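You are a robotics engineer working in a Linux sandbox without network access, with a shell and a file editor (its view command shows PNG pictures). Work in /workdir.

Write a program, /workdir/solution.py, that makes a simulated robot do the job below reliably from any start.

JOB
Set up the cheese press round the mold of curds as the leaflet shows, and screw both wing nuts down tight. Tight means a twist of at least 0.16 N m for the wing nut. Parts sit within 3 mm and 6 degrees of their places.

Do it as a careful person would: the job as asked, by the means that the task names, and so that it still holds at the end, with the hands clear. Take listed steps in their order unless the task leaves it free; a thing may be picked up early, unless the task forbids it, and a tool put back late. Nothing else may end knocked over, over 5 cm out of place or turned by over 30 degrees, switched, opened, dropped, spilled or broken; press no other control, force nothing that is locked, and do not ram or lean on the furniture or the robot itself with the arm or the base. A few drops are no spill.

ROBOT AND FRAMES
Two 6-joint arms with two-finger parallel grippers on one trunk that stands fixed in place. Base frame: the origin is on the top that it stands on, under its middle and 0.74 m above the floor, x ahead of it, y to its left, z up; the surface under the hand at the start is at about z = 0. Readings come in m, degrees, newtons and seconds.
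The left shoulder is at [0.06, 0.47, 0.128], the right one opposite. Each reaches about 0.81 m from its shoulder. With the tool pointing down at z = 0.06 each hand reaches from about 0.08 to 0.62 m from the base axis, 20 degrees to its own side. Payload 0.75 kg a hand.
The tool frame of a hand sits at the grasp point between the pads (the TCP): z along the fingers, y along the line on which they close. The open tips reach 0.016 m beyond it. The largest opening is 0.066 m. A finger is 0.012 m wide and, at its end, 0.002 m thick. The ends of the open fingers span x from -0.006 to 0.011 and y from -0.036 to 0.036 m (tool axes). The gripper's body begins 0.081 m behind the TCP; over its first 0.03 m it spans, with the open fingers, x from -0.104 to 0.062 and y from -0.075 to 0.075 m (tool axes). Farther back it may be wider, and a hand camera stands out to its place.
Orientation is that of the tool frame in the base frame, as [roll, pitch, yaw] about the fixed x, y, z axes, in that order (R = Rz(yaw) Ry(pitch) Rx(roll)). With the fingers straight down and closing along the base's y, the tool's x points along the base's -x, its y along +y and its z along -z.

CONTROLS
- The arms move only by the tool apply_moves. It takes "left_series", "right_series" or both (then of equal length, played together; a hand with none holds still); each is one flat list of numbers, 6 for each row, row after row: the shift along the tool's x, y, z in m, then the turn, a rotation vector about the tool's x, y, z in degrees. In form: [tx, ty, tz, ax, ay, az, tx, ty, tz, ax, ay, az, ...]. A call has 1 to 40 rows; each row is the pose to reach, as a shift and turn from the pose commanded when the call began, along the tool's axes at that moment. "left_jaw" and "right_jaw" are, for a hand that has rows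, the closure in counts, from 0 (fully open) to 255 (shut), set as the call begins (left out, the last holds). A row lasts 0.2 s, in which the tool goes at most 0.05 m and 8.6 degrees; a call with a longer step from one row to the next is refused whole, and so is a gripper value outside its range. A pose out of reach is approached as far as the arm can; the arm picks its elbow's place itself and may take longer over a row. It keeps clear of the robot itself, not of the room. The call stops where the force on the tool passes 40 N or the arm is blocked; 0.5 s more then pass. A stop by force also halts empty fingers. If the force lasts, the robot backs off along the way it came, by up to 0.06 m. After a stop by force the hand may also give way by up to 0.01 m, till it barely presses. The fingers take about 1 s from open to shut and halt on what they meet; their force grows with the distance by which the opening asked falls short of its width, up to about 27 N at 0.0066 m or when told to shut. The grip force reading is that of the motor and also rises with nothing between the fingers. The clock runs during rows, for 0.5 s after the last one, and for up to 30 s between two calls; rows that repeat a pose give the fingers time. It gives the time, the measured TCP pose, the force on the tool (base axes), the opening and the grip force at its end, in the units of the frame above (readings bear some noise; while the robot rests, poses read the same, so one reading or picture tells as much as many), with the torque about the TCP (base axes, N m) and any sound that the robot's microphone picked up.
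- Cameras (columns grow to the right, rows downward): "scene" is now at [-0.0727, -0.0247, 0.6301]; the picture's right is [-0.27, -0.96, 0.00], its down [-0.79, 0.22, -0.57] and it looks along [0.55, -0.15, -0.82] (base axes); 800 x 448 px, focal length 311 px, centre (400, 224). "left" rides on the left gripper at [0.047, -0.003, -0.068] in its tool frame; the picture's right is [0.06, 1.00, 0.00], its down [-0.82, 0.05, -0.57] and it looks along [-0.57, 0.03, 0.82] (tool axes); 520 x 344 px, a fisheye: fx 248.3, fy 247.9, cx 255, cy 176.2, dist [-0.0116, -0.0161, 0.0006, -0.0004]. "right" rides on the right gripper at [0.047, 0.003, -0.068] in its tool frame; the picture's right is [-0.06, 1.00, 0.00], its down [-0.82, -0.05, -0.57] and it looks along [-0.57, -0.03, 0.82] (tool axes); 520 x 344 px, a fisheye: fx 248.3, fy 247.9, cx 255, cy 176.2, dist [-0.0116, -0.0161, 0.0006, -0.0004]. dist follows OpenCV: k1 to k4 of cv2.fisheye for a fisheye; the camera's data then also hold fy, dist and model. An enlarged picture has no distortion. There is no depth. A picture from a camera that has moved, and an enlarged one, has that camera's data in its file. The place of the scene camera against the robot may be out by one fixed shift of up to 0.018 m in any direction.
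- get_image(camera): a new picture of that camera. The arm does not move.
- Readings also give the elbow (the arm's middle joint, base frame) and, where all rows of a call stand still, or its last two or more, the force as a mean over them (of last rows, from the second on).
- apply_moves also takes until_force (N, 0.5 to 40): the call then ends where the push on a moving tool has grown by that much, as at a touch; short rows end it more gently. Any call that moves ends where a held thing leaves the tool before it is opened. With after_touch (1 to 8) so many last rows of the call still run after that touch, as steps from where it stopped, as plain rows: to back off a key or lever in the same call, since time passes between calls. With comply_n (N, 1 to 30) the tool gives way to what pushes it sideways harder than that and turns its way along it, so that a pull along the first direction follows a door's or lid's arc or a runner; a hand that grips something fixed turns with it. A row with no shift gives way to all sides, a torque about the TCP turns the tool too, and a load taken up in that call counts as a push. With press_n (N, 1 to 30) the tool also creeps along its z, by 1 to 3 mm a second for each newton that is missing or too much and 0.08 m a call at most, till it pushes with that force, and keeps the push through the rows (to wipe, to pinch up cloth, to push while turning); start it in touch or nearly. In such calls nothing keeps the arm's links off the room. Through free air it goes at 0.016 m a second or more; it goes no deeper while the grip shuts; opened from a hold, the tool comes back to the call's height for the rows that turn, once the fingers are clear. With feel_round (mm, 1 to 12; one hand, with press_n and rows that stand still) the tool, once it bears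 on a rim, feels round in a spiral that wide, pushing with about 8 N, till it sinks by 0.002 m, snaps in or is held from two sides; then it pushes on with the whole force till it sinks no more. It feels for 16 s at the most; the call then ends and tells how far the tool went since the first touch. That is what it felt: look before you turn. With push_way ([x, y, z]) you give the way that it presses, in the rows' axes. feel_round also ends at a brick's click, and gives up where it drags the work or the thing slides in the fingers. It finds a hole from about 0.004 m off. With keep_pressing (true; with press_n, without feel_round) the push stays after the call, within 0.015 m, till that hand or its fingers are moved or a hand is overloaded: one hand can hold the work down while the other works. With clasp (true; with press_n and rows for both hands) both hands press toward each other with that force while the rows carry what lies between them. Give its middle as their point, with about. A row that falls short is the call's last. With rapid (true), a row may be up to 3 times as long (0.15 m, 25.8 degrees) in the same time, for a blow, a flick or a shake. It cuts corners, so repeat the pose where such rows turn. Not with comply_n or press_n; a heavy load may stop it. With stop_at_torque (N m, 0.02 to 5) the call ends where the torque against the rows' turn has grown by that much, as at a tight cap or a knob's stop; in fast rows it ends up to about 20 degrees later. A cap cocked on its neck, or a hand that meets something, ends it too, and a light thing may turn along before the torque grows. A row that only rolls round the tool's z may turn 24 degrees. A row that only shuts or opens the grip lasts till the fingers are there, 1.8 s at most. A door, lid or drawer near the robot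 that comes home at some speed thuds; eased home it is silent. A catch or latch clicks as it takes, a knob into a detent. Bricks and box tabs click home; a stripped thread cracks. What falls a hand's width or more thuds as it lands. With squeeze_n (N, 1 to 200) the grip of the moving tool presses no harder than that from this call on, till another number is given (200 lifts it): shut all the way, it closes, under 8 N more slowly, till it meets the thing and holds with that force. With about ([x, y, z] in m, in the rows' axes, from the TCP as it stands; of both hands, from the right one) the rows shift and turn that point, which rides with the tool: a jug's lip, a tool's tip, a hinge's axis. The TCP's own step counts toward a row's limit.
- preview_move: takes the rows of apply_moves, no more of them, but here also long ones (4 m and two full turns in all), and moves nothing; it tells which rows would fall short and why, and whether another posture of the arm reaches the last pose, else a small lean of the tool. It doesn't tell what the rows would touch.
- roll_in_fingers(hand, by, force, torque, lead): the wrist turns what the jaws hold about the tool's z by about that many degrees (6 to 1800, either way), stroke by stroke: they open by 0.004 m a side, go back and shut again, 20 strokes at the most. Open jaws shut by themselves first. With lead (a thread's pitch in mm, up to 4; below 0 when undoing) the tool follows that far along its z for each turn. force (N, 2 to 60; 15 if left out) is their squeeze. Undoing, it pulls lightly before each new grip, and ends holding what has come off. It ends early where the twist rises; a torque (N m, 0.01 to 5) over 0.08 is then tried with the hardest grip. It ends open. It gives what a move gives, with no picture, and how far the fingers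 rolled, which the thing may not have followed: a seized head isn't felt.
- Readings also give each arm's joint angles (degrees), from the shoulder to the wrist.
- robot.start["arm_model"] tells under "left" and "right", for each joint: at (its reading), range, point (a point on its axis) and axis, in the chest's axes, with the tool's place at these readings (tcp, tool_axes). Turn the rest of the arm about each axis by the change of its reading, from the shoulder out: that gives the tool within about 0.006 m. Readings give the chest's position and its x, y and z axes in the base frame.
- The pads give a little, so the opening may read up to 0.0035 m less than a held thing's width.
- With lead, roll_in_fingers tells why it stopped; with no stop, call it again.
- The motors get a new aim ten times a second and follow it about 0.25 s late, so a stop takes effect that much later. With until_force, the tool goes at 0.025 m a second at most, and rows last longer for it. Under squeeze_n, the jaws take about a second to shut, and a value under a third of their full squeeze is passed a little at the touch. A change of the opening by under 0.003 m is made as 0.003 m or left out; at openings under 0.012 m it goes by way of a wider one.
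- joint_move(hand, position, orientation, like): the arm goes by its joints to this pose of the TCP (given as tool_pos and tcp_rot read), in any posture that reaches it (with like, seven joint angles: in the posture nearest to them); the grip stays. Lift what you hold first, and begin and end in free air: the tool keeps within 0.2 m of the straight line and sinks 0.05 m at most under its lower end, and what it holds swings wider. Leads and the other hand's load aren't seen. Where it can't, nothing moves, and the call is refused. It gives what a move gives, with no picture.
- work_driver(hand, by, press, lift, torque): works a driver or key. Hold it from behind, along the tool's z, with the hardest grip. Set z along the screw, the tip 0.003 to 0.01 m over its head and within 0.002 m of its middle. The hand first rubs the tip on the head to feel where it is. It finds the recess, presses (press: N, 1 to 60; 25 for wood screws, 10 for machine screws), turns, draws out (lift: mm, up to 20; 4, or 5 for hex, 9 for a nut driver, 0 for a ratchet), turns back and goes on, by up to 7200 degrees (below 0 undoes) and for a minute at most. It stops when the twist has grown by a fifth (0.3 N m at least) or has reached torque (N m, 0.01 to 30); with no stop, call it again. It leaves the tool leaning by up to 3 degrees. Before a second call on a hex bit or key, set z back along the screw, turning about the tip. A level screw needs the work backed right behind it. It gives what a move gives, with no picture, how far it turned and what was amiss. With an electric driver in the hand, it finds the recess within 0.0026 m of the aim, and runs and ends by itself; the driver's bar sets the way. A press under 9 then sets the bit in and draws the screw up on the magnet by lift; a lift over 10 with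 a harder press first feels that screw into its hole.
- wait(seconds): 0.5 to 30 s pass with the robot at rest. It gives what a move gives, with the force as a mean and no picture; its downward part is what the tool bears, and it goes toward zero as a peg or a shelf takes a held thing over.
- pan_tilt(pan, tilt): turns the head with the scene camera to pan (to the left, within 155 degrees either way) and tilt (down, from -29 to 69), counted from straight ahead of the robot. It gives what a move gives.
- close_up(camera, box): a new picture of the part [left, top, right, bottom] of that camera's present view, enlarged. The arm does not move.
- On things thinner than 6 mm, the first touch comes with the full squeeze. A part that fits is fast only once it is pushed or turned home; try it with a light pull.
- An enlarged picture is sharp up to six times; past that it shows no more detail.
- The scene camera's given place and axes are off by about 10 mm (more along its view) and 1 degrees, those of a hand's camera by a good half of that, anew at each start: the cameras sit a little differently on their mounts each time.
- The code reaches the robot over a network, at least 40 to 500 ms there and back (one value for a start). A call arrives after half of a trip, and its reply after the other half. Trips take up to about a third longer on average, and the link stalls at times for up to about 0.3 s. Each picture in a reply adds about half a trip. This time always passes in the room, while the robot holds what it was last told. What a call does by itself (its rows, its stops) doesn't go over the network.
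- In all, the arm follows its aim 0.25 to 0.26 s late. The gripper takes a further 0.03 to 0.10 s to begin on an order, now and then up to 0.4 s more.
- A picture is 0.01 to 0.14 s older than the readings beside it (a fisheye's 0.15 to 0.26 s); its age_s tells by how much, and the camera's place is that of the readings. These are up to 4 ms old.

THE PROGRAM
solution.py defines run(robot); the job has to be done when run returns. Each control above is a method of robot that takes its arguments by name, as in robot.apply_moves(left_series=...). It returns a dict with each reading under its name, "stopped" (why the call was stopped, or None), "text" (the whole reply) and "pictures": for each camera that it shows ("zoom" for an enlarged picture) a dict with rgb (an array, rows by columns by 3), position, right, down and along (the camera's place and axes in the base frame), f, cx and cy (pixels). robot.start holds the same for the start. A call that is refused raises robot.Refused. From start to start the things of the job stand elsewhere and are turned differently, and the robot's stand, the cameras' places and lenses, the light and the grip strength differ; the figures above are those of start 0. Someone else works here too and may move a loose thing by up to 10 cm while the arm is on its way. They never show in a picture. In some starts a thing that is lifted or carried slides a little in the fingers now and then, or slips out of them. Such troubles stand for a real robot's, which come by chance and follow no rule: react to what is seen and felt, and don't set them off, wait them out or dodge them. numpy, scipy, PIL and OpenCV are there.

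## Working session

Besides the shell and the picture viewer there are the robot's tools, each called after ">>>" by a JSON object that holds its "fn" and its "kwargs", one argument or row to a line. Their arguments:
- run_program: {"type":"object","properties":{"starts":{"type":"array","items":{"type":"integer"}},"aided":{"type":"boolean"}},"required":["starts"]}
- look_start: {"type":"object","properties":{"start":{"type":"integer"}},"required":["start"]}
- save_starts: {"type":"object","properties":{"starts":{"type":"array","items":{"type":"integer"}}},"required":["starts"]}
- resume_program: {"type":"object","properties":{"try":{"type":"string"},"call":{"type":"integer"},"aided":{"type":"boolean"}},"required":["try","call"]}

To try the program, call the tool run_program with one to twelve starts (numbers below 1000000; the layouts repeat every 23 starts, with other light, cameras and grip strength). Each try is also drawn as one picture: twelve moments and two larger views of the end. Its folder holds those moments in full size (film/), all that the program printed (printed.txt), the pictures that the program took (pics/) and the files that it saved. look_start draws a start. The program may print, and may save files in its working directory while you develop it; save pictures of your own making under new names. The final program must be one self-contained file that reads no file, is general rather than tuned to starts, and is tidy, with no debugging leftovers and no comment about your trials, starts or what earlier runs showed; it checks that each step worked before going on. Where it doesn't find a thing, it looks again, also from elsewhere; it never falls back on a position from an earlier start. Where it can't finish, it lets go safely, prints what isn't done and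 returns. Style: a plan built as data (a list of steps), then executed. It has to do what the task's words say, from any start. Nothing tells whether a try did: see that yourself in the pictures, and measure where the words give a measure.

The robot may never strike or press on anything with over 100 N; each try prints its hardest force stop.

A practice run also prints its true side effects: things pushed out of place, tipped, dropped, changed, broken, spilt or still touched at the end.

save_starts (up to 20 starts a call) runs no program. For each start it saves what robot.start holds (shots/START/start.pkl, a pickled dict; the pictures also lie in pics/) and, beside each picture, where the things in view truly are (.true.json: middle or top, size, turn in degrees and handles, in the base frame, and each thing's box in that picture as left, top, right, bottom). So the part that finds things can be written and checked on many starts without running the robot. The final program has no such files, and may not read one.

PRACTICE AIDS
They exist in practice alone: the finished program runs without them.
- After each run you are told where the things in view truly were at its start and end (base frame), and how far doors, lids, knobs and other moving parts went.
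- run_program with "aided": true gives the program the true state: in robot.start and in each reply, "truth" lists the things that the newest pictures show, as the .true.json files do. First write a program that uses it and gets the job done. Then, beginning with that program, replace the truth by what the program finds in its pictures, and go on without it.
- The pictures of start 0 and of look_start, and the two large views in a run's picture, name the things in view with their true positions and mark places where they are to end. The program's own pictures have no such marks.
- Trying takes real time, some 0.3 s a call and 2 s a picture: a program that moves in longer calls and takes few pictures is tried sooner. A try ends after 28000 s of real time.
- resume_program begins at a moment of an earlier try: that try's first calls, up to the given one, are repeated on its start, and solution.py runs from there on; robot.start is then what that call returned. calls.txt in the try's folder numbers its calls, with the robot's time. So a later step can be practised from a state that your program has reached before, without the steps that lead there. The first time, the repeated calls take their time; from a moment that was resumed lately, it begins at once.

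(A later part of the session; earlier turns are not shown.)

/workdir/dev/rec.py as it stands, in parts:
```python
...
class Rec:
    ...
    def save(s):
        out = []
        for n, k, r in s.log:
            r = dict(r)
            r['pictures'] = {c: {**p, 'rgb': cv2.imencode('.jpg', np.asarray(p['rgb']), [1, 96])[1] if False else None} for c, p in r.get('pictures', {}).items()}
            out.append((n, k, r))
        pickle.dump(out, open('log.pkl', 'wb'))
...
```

>>> {"fn": "run_program", "kwargs": {
  "starts": [782021,805001,828002,851004,874006,897007,920009,943012,966014,989015,770519,793522]
}}

```text
start 782021: the program ran to its end; ended at 1516 s after 737 calls; force stops 0; side effects: none; picture: runs/050_start782021/film.png
truly, at the start (base frame, m): drip pan middle [0.19, 0.244, 0.021], turned 180.0 degrees; cheese mold middle [0.445, 0.308, 0.053], turned 133.0 degrees; follower disc middle [0.376, -0.323, 0.026], turned 12.0 degrees; pusher block middle [0.395, -0.487, 0.035], turned 144.0 degrees; cross bar middle [0.466, -0.359, 0.02], turned -90.0 degrees; thrust collar middle [0.191, -0.494, 0.01], turned 85.0 degrees; thrust collar middle [0.272, -0.21, 0.012], turned -116.0 degrees; wing nut middle [0.191, -0.219, 0.009], turned 167.0 degrees; wing nut middle [0.281, -0.459, 0.019], turned 83.0 degrees; blue peg board middle [0.366, -0.359, 0.009], turned -90.0 degrees; blue cutting board middle [0.343, 0.254, 0.005], turned -92.0 degrees; cheese press base middle [0.305, -0.05, 0.095], turned -90.0 degrees
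truly, at the end (base frame, m): drip pan middle [0.305, -0.05, 0.044], turned -175.0 degrees; cheese mold middle [0.305, -0.05, 0.079], turned 81.0 degrees; follower disc middle [0.305, -0.049, 0.105], turned 56.0 degrees; pusher block middle [0.304, -0.049, 0.124], turned -124.0 degrees; cross bar middle [0.304, -0.05, 0.159], turned -90.0 degrees; thrust collar middle [0.304, 0.05, 0.176], turned -111.0 degrees; thrust collar middle [0.305, -0.15, 0.176], turned -87.0 degrees; wing nut middle [0.305, -0.15, 0.195], turned -129.0 degrees; wing nut middle [0.305, 0.05, 0.195], turned 89.0 degrees; blue peg board middle [0.366, -0.359, 0.009], turned -90.0 degrees; blue cutting board middle [0.343, 0.254, 0.005], turned -92.0 degrees
Setback with left collar: the right hand is held back
The right wing nut bore a twist of 0.51 N m.
The left wing nut bore a twist of 0.53 N m.
The press is set up and tight.

start 805001: the program ran to its end; ended at 1904 s after 831 calls; force stops 0; side effects: none; picture: runs/050_start805001/film.png
truly, at the start (base frame, m): drip pan middle [0.24, 0.305, 0.021], turned -57.0 degrees; cheese mold middle [0.414, 0.319, 0.053], turned -171.0 degrees; follower disc middle [0.333, -0.329, 0.026], turned 0.0 degrees; pusher block middle [0.308, -0.492, 0.035], turned -75.0 degrees; cross bar middle [0.453, -0.395, 0.02], turned 103.0 degrees; thrust collar middle [0.205, -0.224, 0.017], turned 9.0 degrees; thrust collar middle [0.16, -0.369, 0.007], turned -21.0 degrees; wing nut middle [0.215, -0.349, 0.019], turned 166.0 degrees; wing nut middle [0.225, -0.482, 0.019], turned -23.0 degrees; blue cutting board middle [0.341, 0.292, 0.005], turned -93.0 degrees; blue peg board middle [0.358, -0.363, 0.009], turned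 -91.0 degrees; cheese press base middle [0.305, -0.05, 0.095], turned -90.0 degrees
truly, at the end (base frame, m): drip pan middle [0.305, -0.05, 0.044], turned -133.0 degrees; cheese mold middle [0.306, -0.05, 0.079], turned 125.0 degrees; follower disc middle [0.305, -0.05, 0.105], turned 43.0 degrees; pusher block middle [0.305, -0.05, 0.124], turned -4.0 degrees; cross bar middle [0.305, -0.051, 0.159], turned 90.0 degrees; thrust collar middle [0.305, 0.05, 0.176], turned 95.0 degrees; thrust collar middle [0.305, -0.15, 0.176], turned -3.0 degrees; wing nut middle [0.305, -0.15, 0.195], turned -22.0 degrees; wing nut middle [0.305, 0.05, 0.195], turned 32.0 degrees; blue peg board middle [0.358, -0.363, 0.009], turned -91.0 degrees; blue cutting board middle [0.341, 0.292, 0.005], turned -93.0 degrees
Setback with mold: the part has slid in the fingers
Setback with mold: the left arm was stopped: stopped in row 7 (left hand): the held thing left the tool; the commanded pose is now the measured one
Setback with mold: the left hand is held back
Setback with cross bar: the right arm was stopped: stopped in row 8 (right hand): the held thing left the tool; the commanded pose is now the measured one
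The right wing nut bore a twist of 0.44 N m.
The left wing nut bore a twist of 0.59 N m.
The press is set up and tight.

start 828002: the program ran to its end; ended at 1516 s after 715 calls; force stops 0; side effects: none; picture: runs/050_start828002/film.png
truly, at the start (base frame, m): drip pan middle [0.176, 0.309, 0.019], turned -142.0 degrees; cheese mold middle [0.459, 0.353, 0.053], turned 38.0 degrees; follower disc middle [0.341, -0.187, 0.026], turned -88.0 degrees; pusher block middle [0.317, -0.385, 0.035], turned 34.0 degrees; cross bar middle [0.468, -0.361, 0.02], turned -43.0 degrees; thrust collar middle [0.184, -0.24, 0.012], turned 90.0 degrees; thrust collar middle [0.148, -0.138, 0.007], turned 92.0 degrees; wing nut middle [0.237, -0.331, 0.019], turned -21.0 degrees; wing nut middle [0.288, -0.11, 0.011], turned 1.0 degrees; cheese press base middle [0.305, 0.05, 0.095], turned -90.0 degrees; blue peg board middle [0.359, -0.252, 0.009], turned -88.0 degrees; cheese press leaflet middle [0.645, 0.05, 0.133], turned -90.0 degrees; blue cutting board middle [0.357, 0.352, 0.005], turned -91.0 degrees
truly, at the end (base frame, m): drip pan middle [0.305, 0.051, 0.044], turned -107.0 degrees; cheese mold middle [0.304, 0.05, 0.079], turned -3.0 degrees; follower disc middle [0.304, 0.05, 0.105], turned -45.0 degrees; pusher block middle [0.303, 0.05, 0.124], turned 98.0 degrees; cross bar middle [0.305, 0.049, 0.159], turned -90.0 degrees; thrust collar middle [0.305, 0.149, 0.176], turned 74.0 degrees; thrust collar middle [0.305, -0.05, 0.176], turned 72.0 degrees; wing nut middle [0.305, 0.15, 0.195], turned 62.0 degrees; wing nut middle [0.306, -0.05, 0.195], turned -25.0 degrees; blue cutting board middle [0.357, 0.352, 0.005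], turned -91.0 degrees; blue peg board middle [0.359, -0.252, 0.009], turned -88.0 degrees
The right wing nut bore a twist of 0.44 N m.
The left wing nut bore a twist of 0.44 N m.
The press is set up and tight.

start 851004: the program ran to its end; ended at 1582 s after 809 calls; force stops 1, the hardest at 40 N; side effects: none; picture: runs/050_start851004/film.png
truly, at the start (base frame, m): drip pan middle [0.183, 0.321, 0.021], turned 6.0 degrees; cheese mold middle [0.473, 0.351, 0.053], turned 65.0 degrees; follower disc middle [0.358, -0.229, 0.026], turned 158.0 degrees; pusher block middle [0.396, -0.43, 0.035], turned 18.0 degrees; cross bar middle [0.455, -0.305, 0.02], turned -90.0 degrees; thrust collar middle [0.251, -0.257, 0.017], turned 81.0 degrees; thrust collar middle [0.17, -0.269, 0.007], turned 28.0 degrees; wing nut middle [0.223, -0.354, 0.019], turned -161.0 degrees; wing nut middle [0.249, -0.44, 0.019], turned -141.0 degrees; cheese press base middle [0.305, 0.0, 0.095], turned -90.0 degrees; blue peg board middle [0.355, -0.305, 0.009], turned -90.0 degrees; cheese press leaflet middle [0.645, 0.0, 0.133], turned -90.0 degrees; blue cutting board middle [0.32, 0.346, 0.005], turned -100.0 degrees
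truly, at the end (base frame, m): drip pan middle [0.304, 0.0, 0.044], turned 45.0 degrees; cheese mold middle [0.304, 0.001, 0.079], turned 14.0 degrees; follower disc middle [0.305, 0.0, 0.105], turned -166.0 degrees; pusher block middle [0.305, 0.0, 0.124], turned 44.0 degrees; cross bar middle [0.305, 0.0, 0.159], turned -90.0 degrees; thrust collar middle [0.306, -0.099, 0.176], turned 84.0 degrees; thrust collar middle [0.305, 0.1, 0.176], turned -70.0 degrees; wing nut middle [0.304, 0.1, 0.195], turned 120.0 degrees; wing nut middle [0.305, -0.1, 0.195], turned -54.0 degrees; blue cutting board middle [0.32, 0.346, 0.005], turned -100.0 degrees; blue peg board middle [0.355, -0.305, 0.009], turned -90.0 degrees
Setback with right wing nut: the right arm was stopped: stopped in row 2 (right hand): the force on the tool passed its limit at 40 N (the readings are from after the stop); the commanded pose is now the measured one
The right wing nut bore a twist of 0.51 N m.
The left wing nut bore a twist of 0.42 N m.
The press is set up and tight.

start 874006: the program ran to its end; ended at 1791 s after 808 calls; force stops 0; side effects: none; picture: runs/050_start874006/film.png
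truly, at the start (base frame, m): drip pan middle [0.181, 0.232, 0.021], turned 117.0 degrees; cheese mold middle [0.415, 0.24, 0.053], turned -14.0 degrees; follower disc middle [0.339, -0.28, 0.026], turned -166.0 degrees; pusher block middle [0.355, -0.495, 0.035], turned -44.0 degrees; cross bar middle [0.466, -0.311, 0.02], turned -110.0 degrees; thrust collar middle [0.254, -0.3, 0.017], turned 170.0 degrees; thrust collar middle [0.247, -0.486, 0.017], turned -91.0 degrees; wing nut middle [0.174, -0.227, 0.009], turned -36.0 degrees; wing nut middle [0.161, -0.329, 0.009], turned -83.0 degrees; blue cutting board middle [0.35, 0.237, 0.005], turned -89.0 degrees; blue peg board middle [0.363, -0.363, 0.009], turned -91.0 degrees
truly, at the end (base frame, m): drip pan middle [0.307, -0.049, 0.044], turned 142.0 degrees; cheese mold middle [0.305, -0.05, 0.079], turned -81.0 degrees; follower disc middle [0.305, -0.049, 0.105], turned -137.0 degrees; pusher block middle [0.305, -0.05, 0.124], turned 2.0 degrees; cross bar middle [0.305, -0.051, 0.159], turned -90.0 degrees; thrust collar middle [0.305, 0.05, 0.176], turned 159.0 degrees; thrust collar middle [0.305, -0.15, 0.176], turned -29.0 degrees; wing nut middle [0.305, -0.15, 0.195], turned 151.0 degrees; wing nut middle [0.305, 0.05, 0.195], turned -59.0 degrees; blue peg board middle [0.363, -0.363, 0.009], turned -91.0 degrees
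Setback with running the left wing nut down: the left hand is held back
The right wing nut bore a twist of 0.45 N m.
The left wing nut bore a twist of 0.47 N m.
The press is set up and tight.

start 897007: the program ran to its end; ended at 1639 s after 719 calls; force stops 0; side effects: none; picture: runs/050_start897007/film.png
truly, at the start (base frame, m): drip pan middle [0.24, 0.402, 0.021], turned -7.0 degrees; cheese mold middle [0.409, 0.419, 0.053], turned -47.0 degrees; follower disc middle [0.311, -0.199, 0.026], turned 162.0 degrees; pusher block middle [0.41, -0.358, 0.035], turned -136.0 degrees; cross bar middle [0.469, -0.179, 0.02], turned 102.0 degrees; thrust collar middle [0.226, -0.218, 0.017], turned 85.0 degrees; thrust collar middle [0.277, -0.303, 0.017], turned 36.0 degrees; wing nut middle [0.207, -0.382, 0.019], turned -79.0 degrees; wing nut middle [0.163, -0.313, 0.009], turned 32.0 degrees; cheese press base middle [0.305, 0.05, 0.095], turned -90.0 degrees; blue peg board middle [0.355, -0.255, 0.009], turned -90.0 degrees; cheese press leaflet middle [0.644, 0.055, 0.133], turned -90.0 degrees; blue cutting board middle [0.332, 0.373, 0.005], turned -96.0 degrees
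truly, at the end (base frame, m): drip pan middle [0.306, 0.05, 0.044], turned 40.0 degrees; cheese mold middle [0.306, 0.051, 0.079], turned -101.0 degrees; follower disc middle [0.306, 0.05, 0.105], turned -155.0 degrees; pusher block middle [0.305, 0.049, 0.124], turned -74.0 degrees; cross bar middle [0.305, 0.05, 0.159], turned 90.0 degrees; thrust collar middle [0.305, 0.15, 0.176], turned 147.0 degrees; thrust collar middle [0.305, -0.05, 0.176], turned 60.0 degrees; wing nut middle [0.305, 0.15, 0.195], turned 56.0 degrees; wing nut middle [0.305, -0.05, 0.195], turned -20.0 degrees; blue cutting board middle [0.332, 0.373, 0.005], turned -96.0 degrees; blue peg board middle [0.355, -0.255, 0.009], turned -90.0 degrees
The right wing nut bore a twist of 0.52 N m.
The left wing nut bore a twist of 0.40 N m.
The press is set up and tight.

start 920009: the program ran to its end; ended at 1413 s after 670 calls; force stops 0; side effects: none; picture: runs/050_start920009/film.png
truly, at the start (base frame, m): drip pan middle [0.195, 0.253, 0.021], turned 85.0 degrees; cheese mold middle [0.411, 0.219, 0.053], turned -65.0 degrees; follower disc middle [0.356, -0.385, 0.026], turned -118.0 degrees; pusher block middle [0.518, -0.31, 0.035], turned -156.0 degrees; cross bar middle [0.455, -0.355, 0.02], turned -90.0 degrees; thrust collar middle [0.148, -0.336, 0.007], turned -166.0 degrees; thrust collar middle [0.195, -0.196, 0.01], turned -179.0 degrees; wing nut middle [0.249, -0.343, 0.019], turned 51.0 degrees; wing nut middle [0.196, -0.376, 0.019], turned 109.0 degrees; blue cutting board middle [0.32, 0.274, 0.005], turned -80.0 degrees; blue peg board middle [0.355, -0.355, 0.009], turned -90.0 degrees; cheese press base middle [0.305, -0.05,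 0.095], turned -90.0 degrees
truly, at the end (base frame, m): drip pan middle [0.306, -0.049, 0.044], turned 67.0 degrees; cheese mold middle [0.305, -0.05, 0.079], turned -130.0 degrees; follower disc middle [0.305, -0.05, 0.105], turned -70.0 degrees; pusher block middle [0.305, -0.049, 0.124], turned -115.0 degrees; cross bar middle [0.305, -0.05, 0.159], turned -90.0 degrees; thrust collar middle [0.305, -0.15, 0.176], turned -174.0 degrees; thrust collar middle [0.305, 0.05, 0.176], turned -93.0 degrees; wing nut middle [0.305, -0.15, 0.195], turned 50.0 degrees; wing nut middle [0.305, 0.05, 0.195], turned 110.0 degrees; blue peg board middle [0.355, -0.355, 0.009], turned -90.0 degrees; blue cutting board middle [0.32, 0.274, 0.005], turned -80.0 degrees
The right wing nut bore a twist of 0.43 N m.
The left wing nut bore a twist of 0.43 N m.
The press is set up and tight.

start 943012: the program ran to its end; ended at 1443 s after 741 calls; force stops 0; side effects: none; picture: runs/050_start943012/film.png
truly, at the start (base frame, m): drip pan middle [0.214, 0.316, 0.021], turned 141.0 degrees; cheese mold middle [0.468, 0.365, 0.053], turned 21.0 degrees; follower disc middle [0.307, -0.393, 0.026], turned -87.0 degrees; pusher block middle [0.329, -0.279, 0.035], turned -54.0 degrees; cross bar middle [0.431, -0.383, 0.02], turned 70.0 degrees; thrust collar middle [0.29, -0.105, 0.012], turned -125.0 degrees; thrust collar middle [0.177, -0.403, 0.007], turned -29.0 degrees; wing nut middle [0.14, -0.335, 0.009], turned 86.0 degrees; wing nut middle [0.222, -0.163, 0.019], turned -43.0 degrees; blue cutting board middle [0.347, 0.347, 0.005], turned -89.0 degrees; blue peg board middle [0.355, -0.255, 0.009], turned -90.0 degrees
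truly, at the end (base frame, m): drip pan middle [0.305, 0.049, 0.044], turned 160.0 degrees; cheese mold middle [0.304, 0.05, 0.079], turned -25.0 degrees; follower disc middle [0.305, 0.05, 0.105], turned -6.0 degrees; pusher block middle [0.305, 0.049, 0.124], turned -7.0 degrees; cross bar middle [0.306, 0.049, 0.159], turned 90.0 degrees; thrust collar middle [0.305, 0.15, 0.176], turned -86.0 degrees; thrust collar middle [0.305, -0.05, 0.176], turned -100.0 degrees; wing nut middle [0.305, 0.15, 0.195], turned 50.0 degrees; wing nut middle [0.305, -0.05, 0.195], turned 141.0 degrees; blue cutting board middle [0.347, 0.347, 0.005], turned -89.0 degrees; blue peg board middle [0.355, -0.255, 0.009], turned -90.0 degrees
The right wing nut bore a twist of 0.49 N m.
The left wing nut bore a twist of 0.42 N m.
The press is set up and tight.

start 966014: the program ran to its end; ended at 1585 s after 761 calls; force stops 0; side effects: none; picture: runs/050_start966014/film.png
truly, at the start (base frame, m): drip pan middle [0.235, 0.285, 0.021], turned -74.0 degrees; cheese mold middle [0.443, 0.248, 0.053], turned -33.0 degrees; follower disc middle [0.312, -0.251, 0.026], turned -58.0 degrees; pusher block middle [0.387, -0.421, 0.035], turned 4.0 degrees; cross bar middle [0.455, -0.355, 0.02], turned -90.0 degrees; thrust collar middle [0.293, -0.4, 0.017], turned 89.0 degrees; thrust collar middle [0.196, -0.354, 0.017], turned -155.0 degrees; wing nut middle [0.179, -0.262, 0.01], turned -103.0 degrees; wing nut middle [0.224, -0.508, 0.009], turned 28.0 degrees; blue peg board middle [0.355, -0.355, 0.009], turned -90.0 degrees; blue cutting board middle [0.308, 0.249, 0.005], turned -96.0 degrees; cheese press base middle [0.305, -0.05, 0.095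], turned -90.0 degrees
truly, at the end (base frame, m): drip pan middle [0.305, -0.049, 0.044], turned -86.0 degrees; cheese mold middle [0.305, -0.05, 0.079], turned -105.0 degrees; follower disc middle [0.304, -0.05, 0.105], turned -35.0 degrees; pusher block middle [0.304, -0.05, 0.124], turned 60.0 degrees; cross bar middle [0.305, -0.05, 0.159], turned -90.0 degrees; thrust collar middle [0.305, -0.149, 0.176], turned 127.0 degrees; thrust collar middle [0.305, 0.05, 0.176], turned -59.0 degrees; wing nut middle [0.305, 0.05, 0.195], turned 61.0 degrees; wing nut middle [0.305, -0.15, 0.195], turned -180.0 degrees; blue peg board middle [0.355, -0.355, 0.009], turned -90.0 degrees; blue cutting board middle [0.308, 0.249, 0.005], turned -96.0 degrees
The right wing nut bore a twist of 0.49 N m.
The left wing nut bore a twist of 0.46 N m.
The press is set up and tight.

start 989015: the program ran to its end; ended at 1572 s after 752 calls; force stops 0; side effects: none; picture: runs/050_start989015/film.png
truly, at the start (base frame, m): drip pan middle [0.21, 0.279, 0.021], turned 83.0 degrees; cheese mold middle [0.407, 0.313, 0.053], turned 72.0 degrees; follower disc middle [0.334, -0.277, 0.026], turned -108.0 degrees; pusher block middle [0.399, -0.418, 0.035], turned -121.0 degrees; cross bar middle [0.455, -0.303, 0.02], turned -86.0 degrees; thrust collar middle [0.149, -0.237, 0.007], turned -165.0 degrees; thrust collar middle [0.212, -0.431, 0.017], turned -4.0 degrees; wing nut middle [0.243, -0.309, 0.019], turned -90.0 degrees; wing nut middle [0.283, -0.402, 0.019], turned -86.0 degrees; blue cutting board middle [0.366, 0.35, 0.005], turned -89.0 degrees; blue peg board middle [0.355, -0.309, 0.009], turned -86.0 degrees
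truly, at the end (base frame, m): drip pan middle [0.305, 0.0, 0.044], turned 38.0 degrees; cheese mold middle [0.305, 0.0, 0.079], turned 13.0 degrees; follower disc middle [0.305, 0.0, 0.105], turned -82.0 degrees; pusher block middle [0.304, -0.001, 0.124], turned -43.0 degrees; cross bar middle [0.305, 0.0, 0.159], turned -90.0 degrees; thrust collar middle [0.305, -0.1, 0.176], turned 170.0 degrees; thrust collar middle [0.304, 0.1, 0.176], turned -150.0 degrees; wing nut middle [0.305, 0.1, 0.195], turned 19.0 degrees; wing nut middle [0.305, -0.1, 0.195], turned 161.0 degrees; blue cutting board middle [0.366, 0.35, 0.005], turned -89.0 degrees; blue peg board middle [0.355, -0.309, 0.009], turned -86.0 degrees
Setback with drip pan: the part has slid in the fingers
Setback with drip pan: the left arm was stopped: stopped in row 2 (left hand): the held thing left the tool; the commanded pose is now the measured one
The right wing nut bore a twist of 0.56 N m.
The left wing nut bore a twist of 0.49 N m.
The press is set up and tight.

start 770519: the program ran to its end; ended at 1627 s after 791 calls; force stops 0; side effects: none; picture: runs/050_start770519/film.png
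truly, at the start (base frame, m): drip pan middle [0.196, 0.29, 0.021], turned 19.0 degrees; cheese mold middle [0.456, 0.393, 0.053], turned 167.0 degrees; follower disc middle [0.328, -0.192, 0.026], turned -88.0 degrees; pusher block middle [0.271, -0.426, 0.021], turned 173.0 degrees; cross bar middle [0.445, -0.253, 0.02], turned -88.0 degrees; thrust collar middle [0.194, -0.284, 0.017], turned 31.0 degrees; thrust collar middle [0.185, -0.368, 0.017], turned 73.0 degrees; wing nut middle [0.238, -0.409, 0.012], turned 114.0 degrees; wing nut middle [0.232, -0.204, 0.019], turned -91.0 degrees; blue cutting board middle [0.343, 0.333, 0.005], turned -90.0 degrees; blue peg board middle [0.345, -0.256, 0.009], turned -88.0 degrees
truly, at the end (base frame, m): drip pan middle [0.305, 0.05, 0.044], turned 56.0 degrees; cheese mold middle [0.306, 0.05, 0.079], turned 121.0 degrees; follower disc middle [0.305, 0.05, 0.105], turned -63.0 degrees; pusher block middle [0.305, 0.05, 0.124], turned -176.0 degrees; cross bar middle [0.305, 0.05, 0.159], turned -90.0 degrees; thrust collar middle [0.305, -0.05, 0.176], turned 37.0 degrees; thrust collar middle [0.305, 0.15, 0.176], turned 123.0 degrees; wing nut middle [0.305, 0.15, 0.195], turned 49.0 degrees; wing nut middle [0.305, -0.05, 0.195], turned 168.0 degrees; blue cutting board middle [0.343, 0.333, 0.005], turned -90.0 degrees; blue peg board middle [0.345, -0.256, 0.009], turned -88.0 degrees
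Setback with follower: the right arm was stopped: stopped in row 8 (right hand): the held thing left the tool; the commanded pose is now the measured one
The right wing nut bore a twist of 0.40 N m.
The left wing nut bore a twist of 0.42 N m.
The press is set up and tight.

start 793522: the program ran to its end; ended at 1660 s after 842 calls; force stops 0; side effects: none; picture: runs/050_start793522/film.png
truly, at the start (base frame, m): drip pan middle [0.222, 0.287, 0.021], turned -3.0 degrees; cheese mold middle [0.448, 0.356, 0.053], turned 9.0 degrees; follower disc middle [0.349, -0.187, 0.026], turned -156.0 degrees; pusher block middle [0.576, -0.289, 0.021], turned -83.0 degrees; cross bar middle [0.456, -0.274, 0.02], turned -92.0 degrees; thrust collar middle [0.298, -0.339, 0.017], turned 13.0 degrees; thrust collar middle [0.146, -0.352, 0.007], turned -103.0 degrees; wing nut middle [0.147, -0.296, 0.009], turned -112.0 degrees; wing nut middle [0.184, -0.188, 0.009], turned 36.0 degrees; cheese press base middle [0.305, 0.05, 0.095], turned -90.0 degrees; blue peg board middle [0.356, -0.271, 0.009], turned -92.0 degrees; cheese press leaflet middle [0.645, 0.05, 0.133], turned -90.0 degrees; blue cutting board middle [0.346, 0.343, 0.005], turned -86.0 degrees
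truly, at the end (base frame, m): drip pan middle [0.305, 0.05, 0.044], turned -19.0 degrees; cheese mold middle [0.305, 0.05, 0.079], turned -50.0 degrees; follower disc middle [0.304, 0.049, 0.105], turned -119.0 degrees; pusher block middle [0.304, 0.05, 0.124], turned 13.0 degrees; cross bar middle [0.305, 0.051, 0.159], turned -90.0 degrees; thrust collar middle [0.304, 0.15, 0.176], turned 85.0 degrees; thrust collar middle [0.305, -0.05, 0.176], turned -38.0 degrees; wing nut middle [0.305, -0.05, 0.195], turned 153.0 degrees; wing nut middle [0.305, 0.15, 0.195], turned 130.0 degrees; blue cutting board middle [0.346, 0.343, 0.005], turned -86.0 degrees; blue peg board middle [0.356, -0.271, 0.009], turned -92.0 degrees
Setback with cross bar: the part has been moved
The right wing nut bore a twist of 0.49 N m.
The left wing nut bore a twist of 0.48 N m.
The press is set up and tight.
```

```bash
cd /workdir; cmp solution.py /tmp/solution_final3.py && cmp solution.py runs/050_start793522/solution.py && echo "solution.py is the tried file"; grep -nE "open\(|pickle|truth|imwrite|import os" solution.py; python3 - <<'E'
import glob
from PIL import Image,ImageDraw
runs=[782021,805001,828002,851004,874006,897007,920009,943012,966014,989015,770519,793522]
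W=Image.new('RGB',(4*400,3*300))
for i,s in enumerate(runs):
    im=Image.open(f'runs/050_start{s}/film.png').convert('RGB').crop((960,410,1280,590)).crop((40,0,280,180)).resize((400,300),Image.LANCZOS)
    ImageDraw.Draw(im).text((4,4),str(s),fill=(0,255,0)); W.paste(im,(400*(i%4),300*(i//4)))
W.save('dev/sheet.png')
E
```

```text
solution.py is the tried file
```

View /workdir/dev/sheet.png

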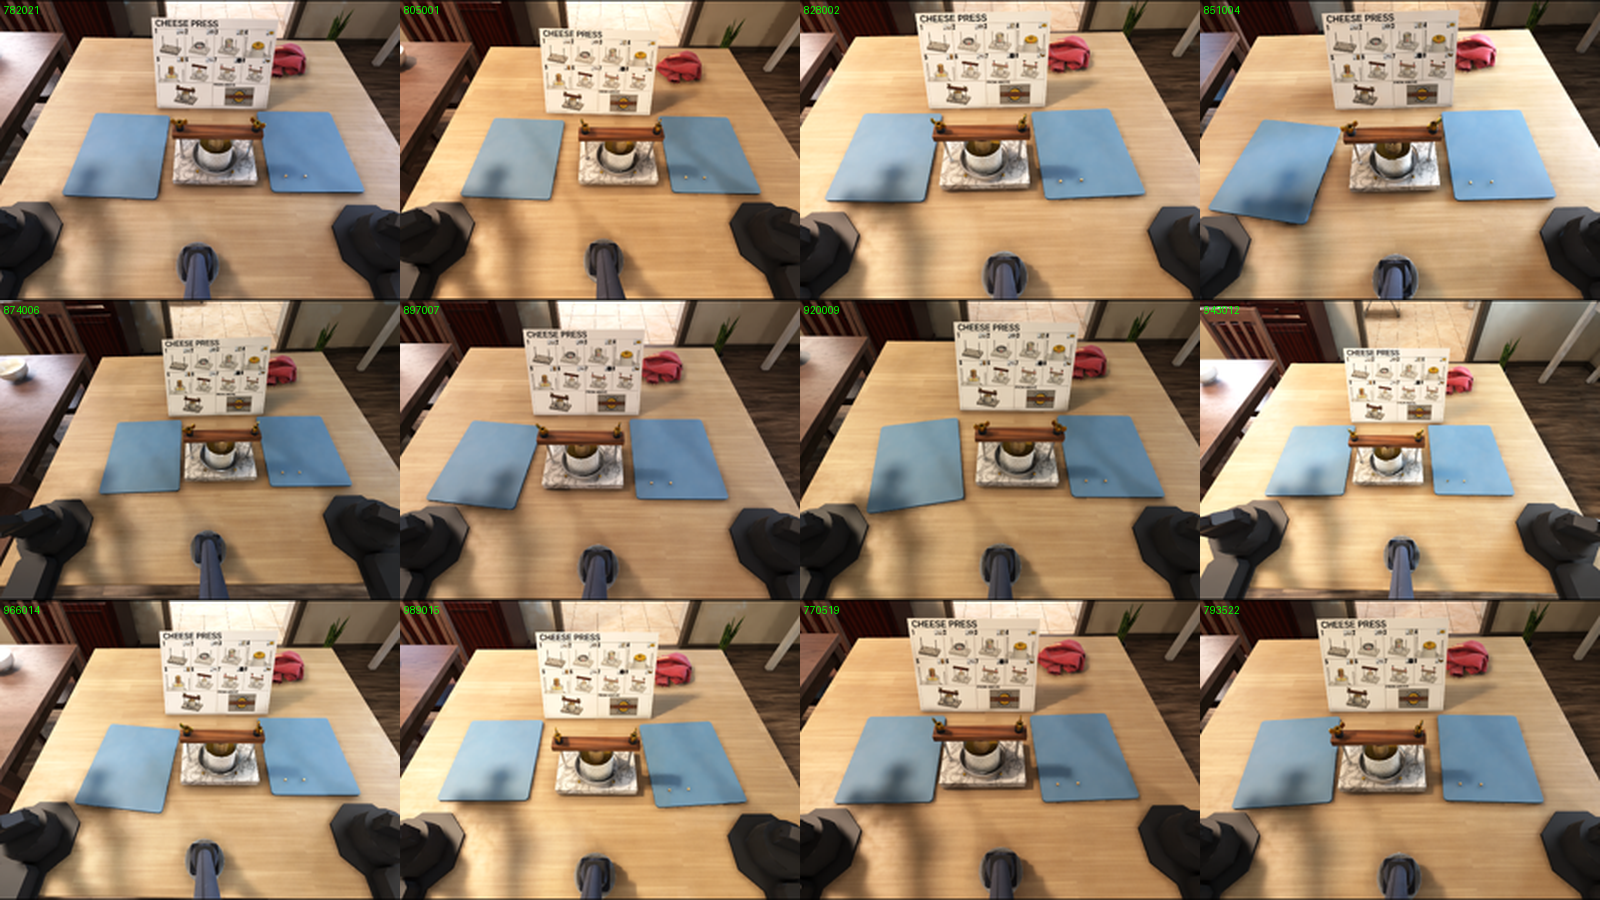

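View /workdir/runs/050_start805001/film.png

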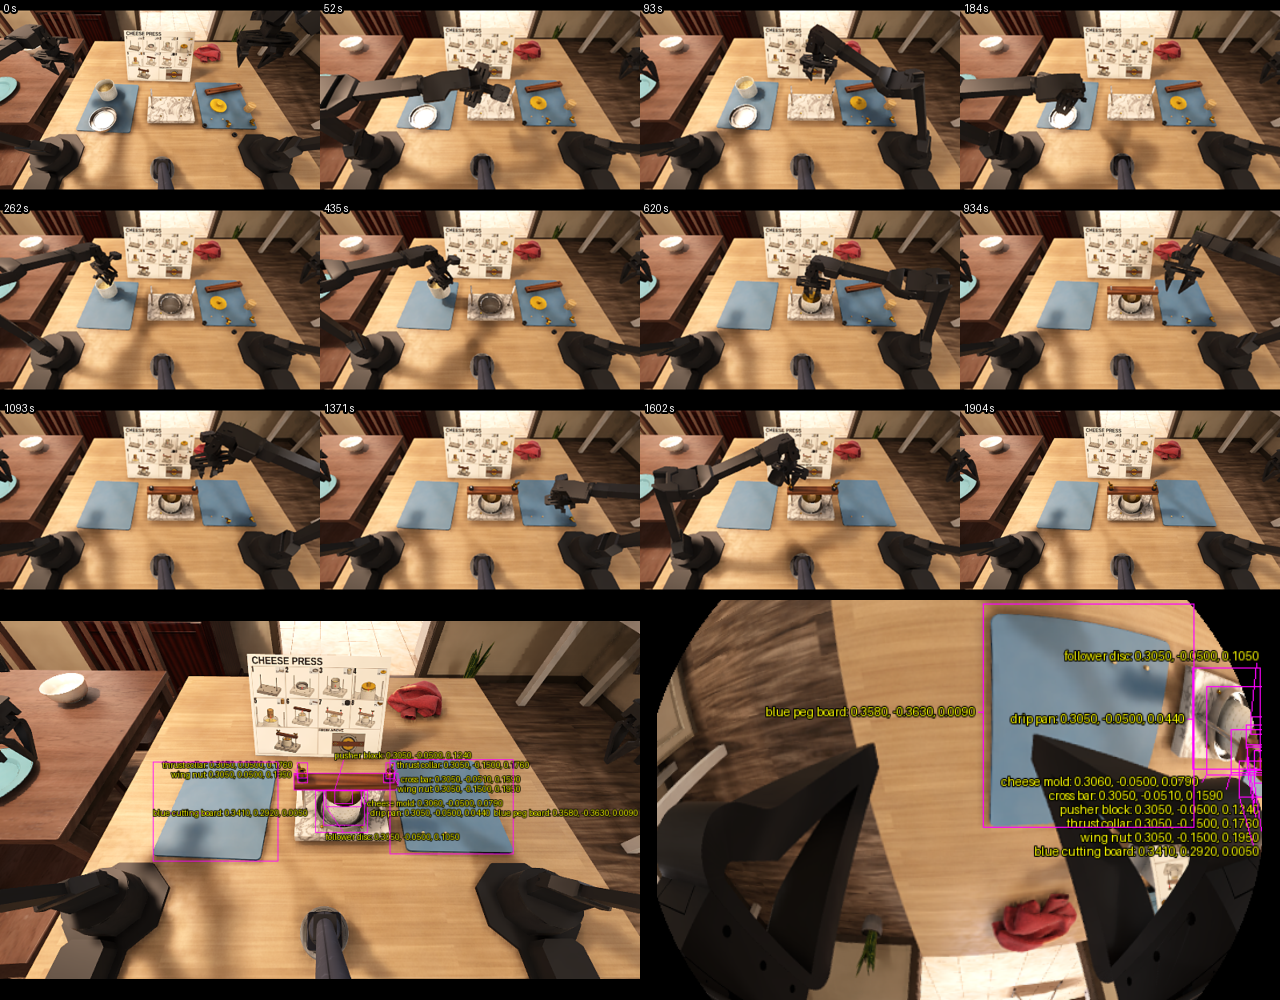

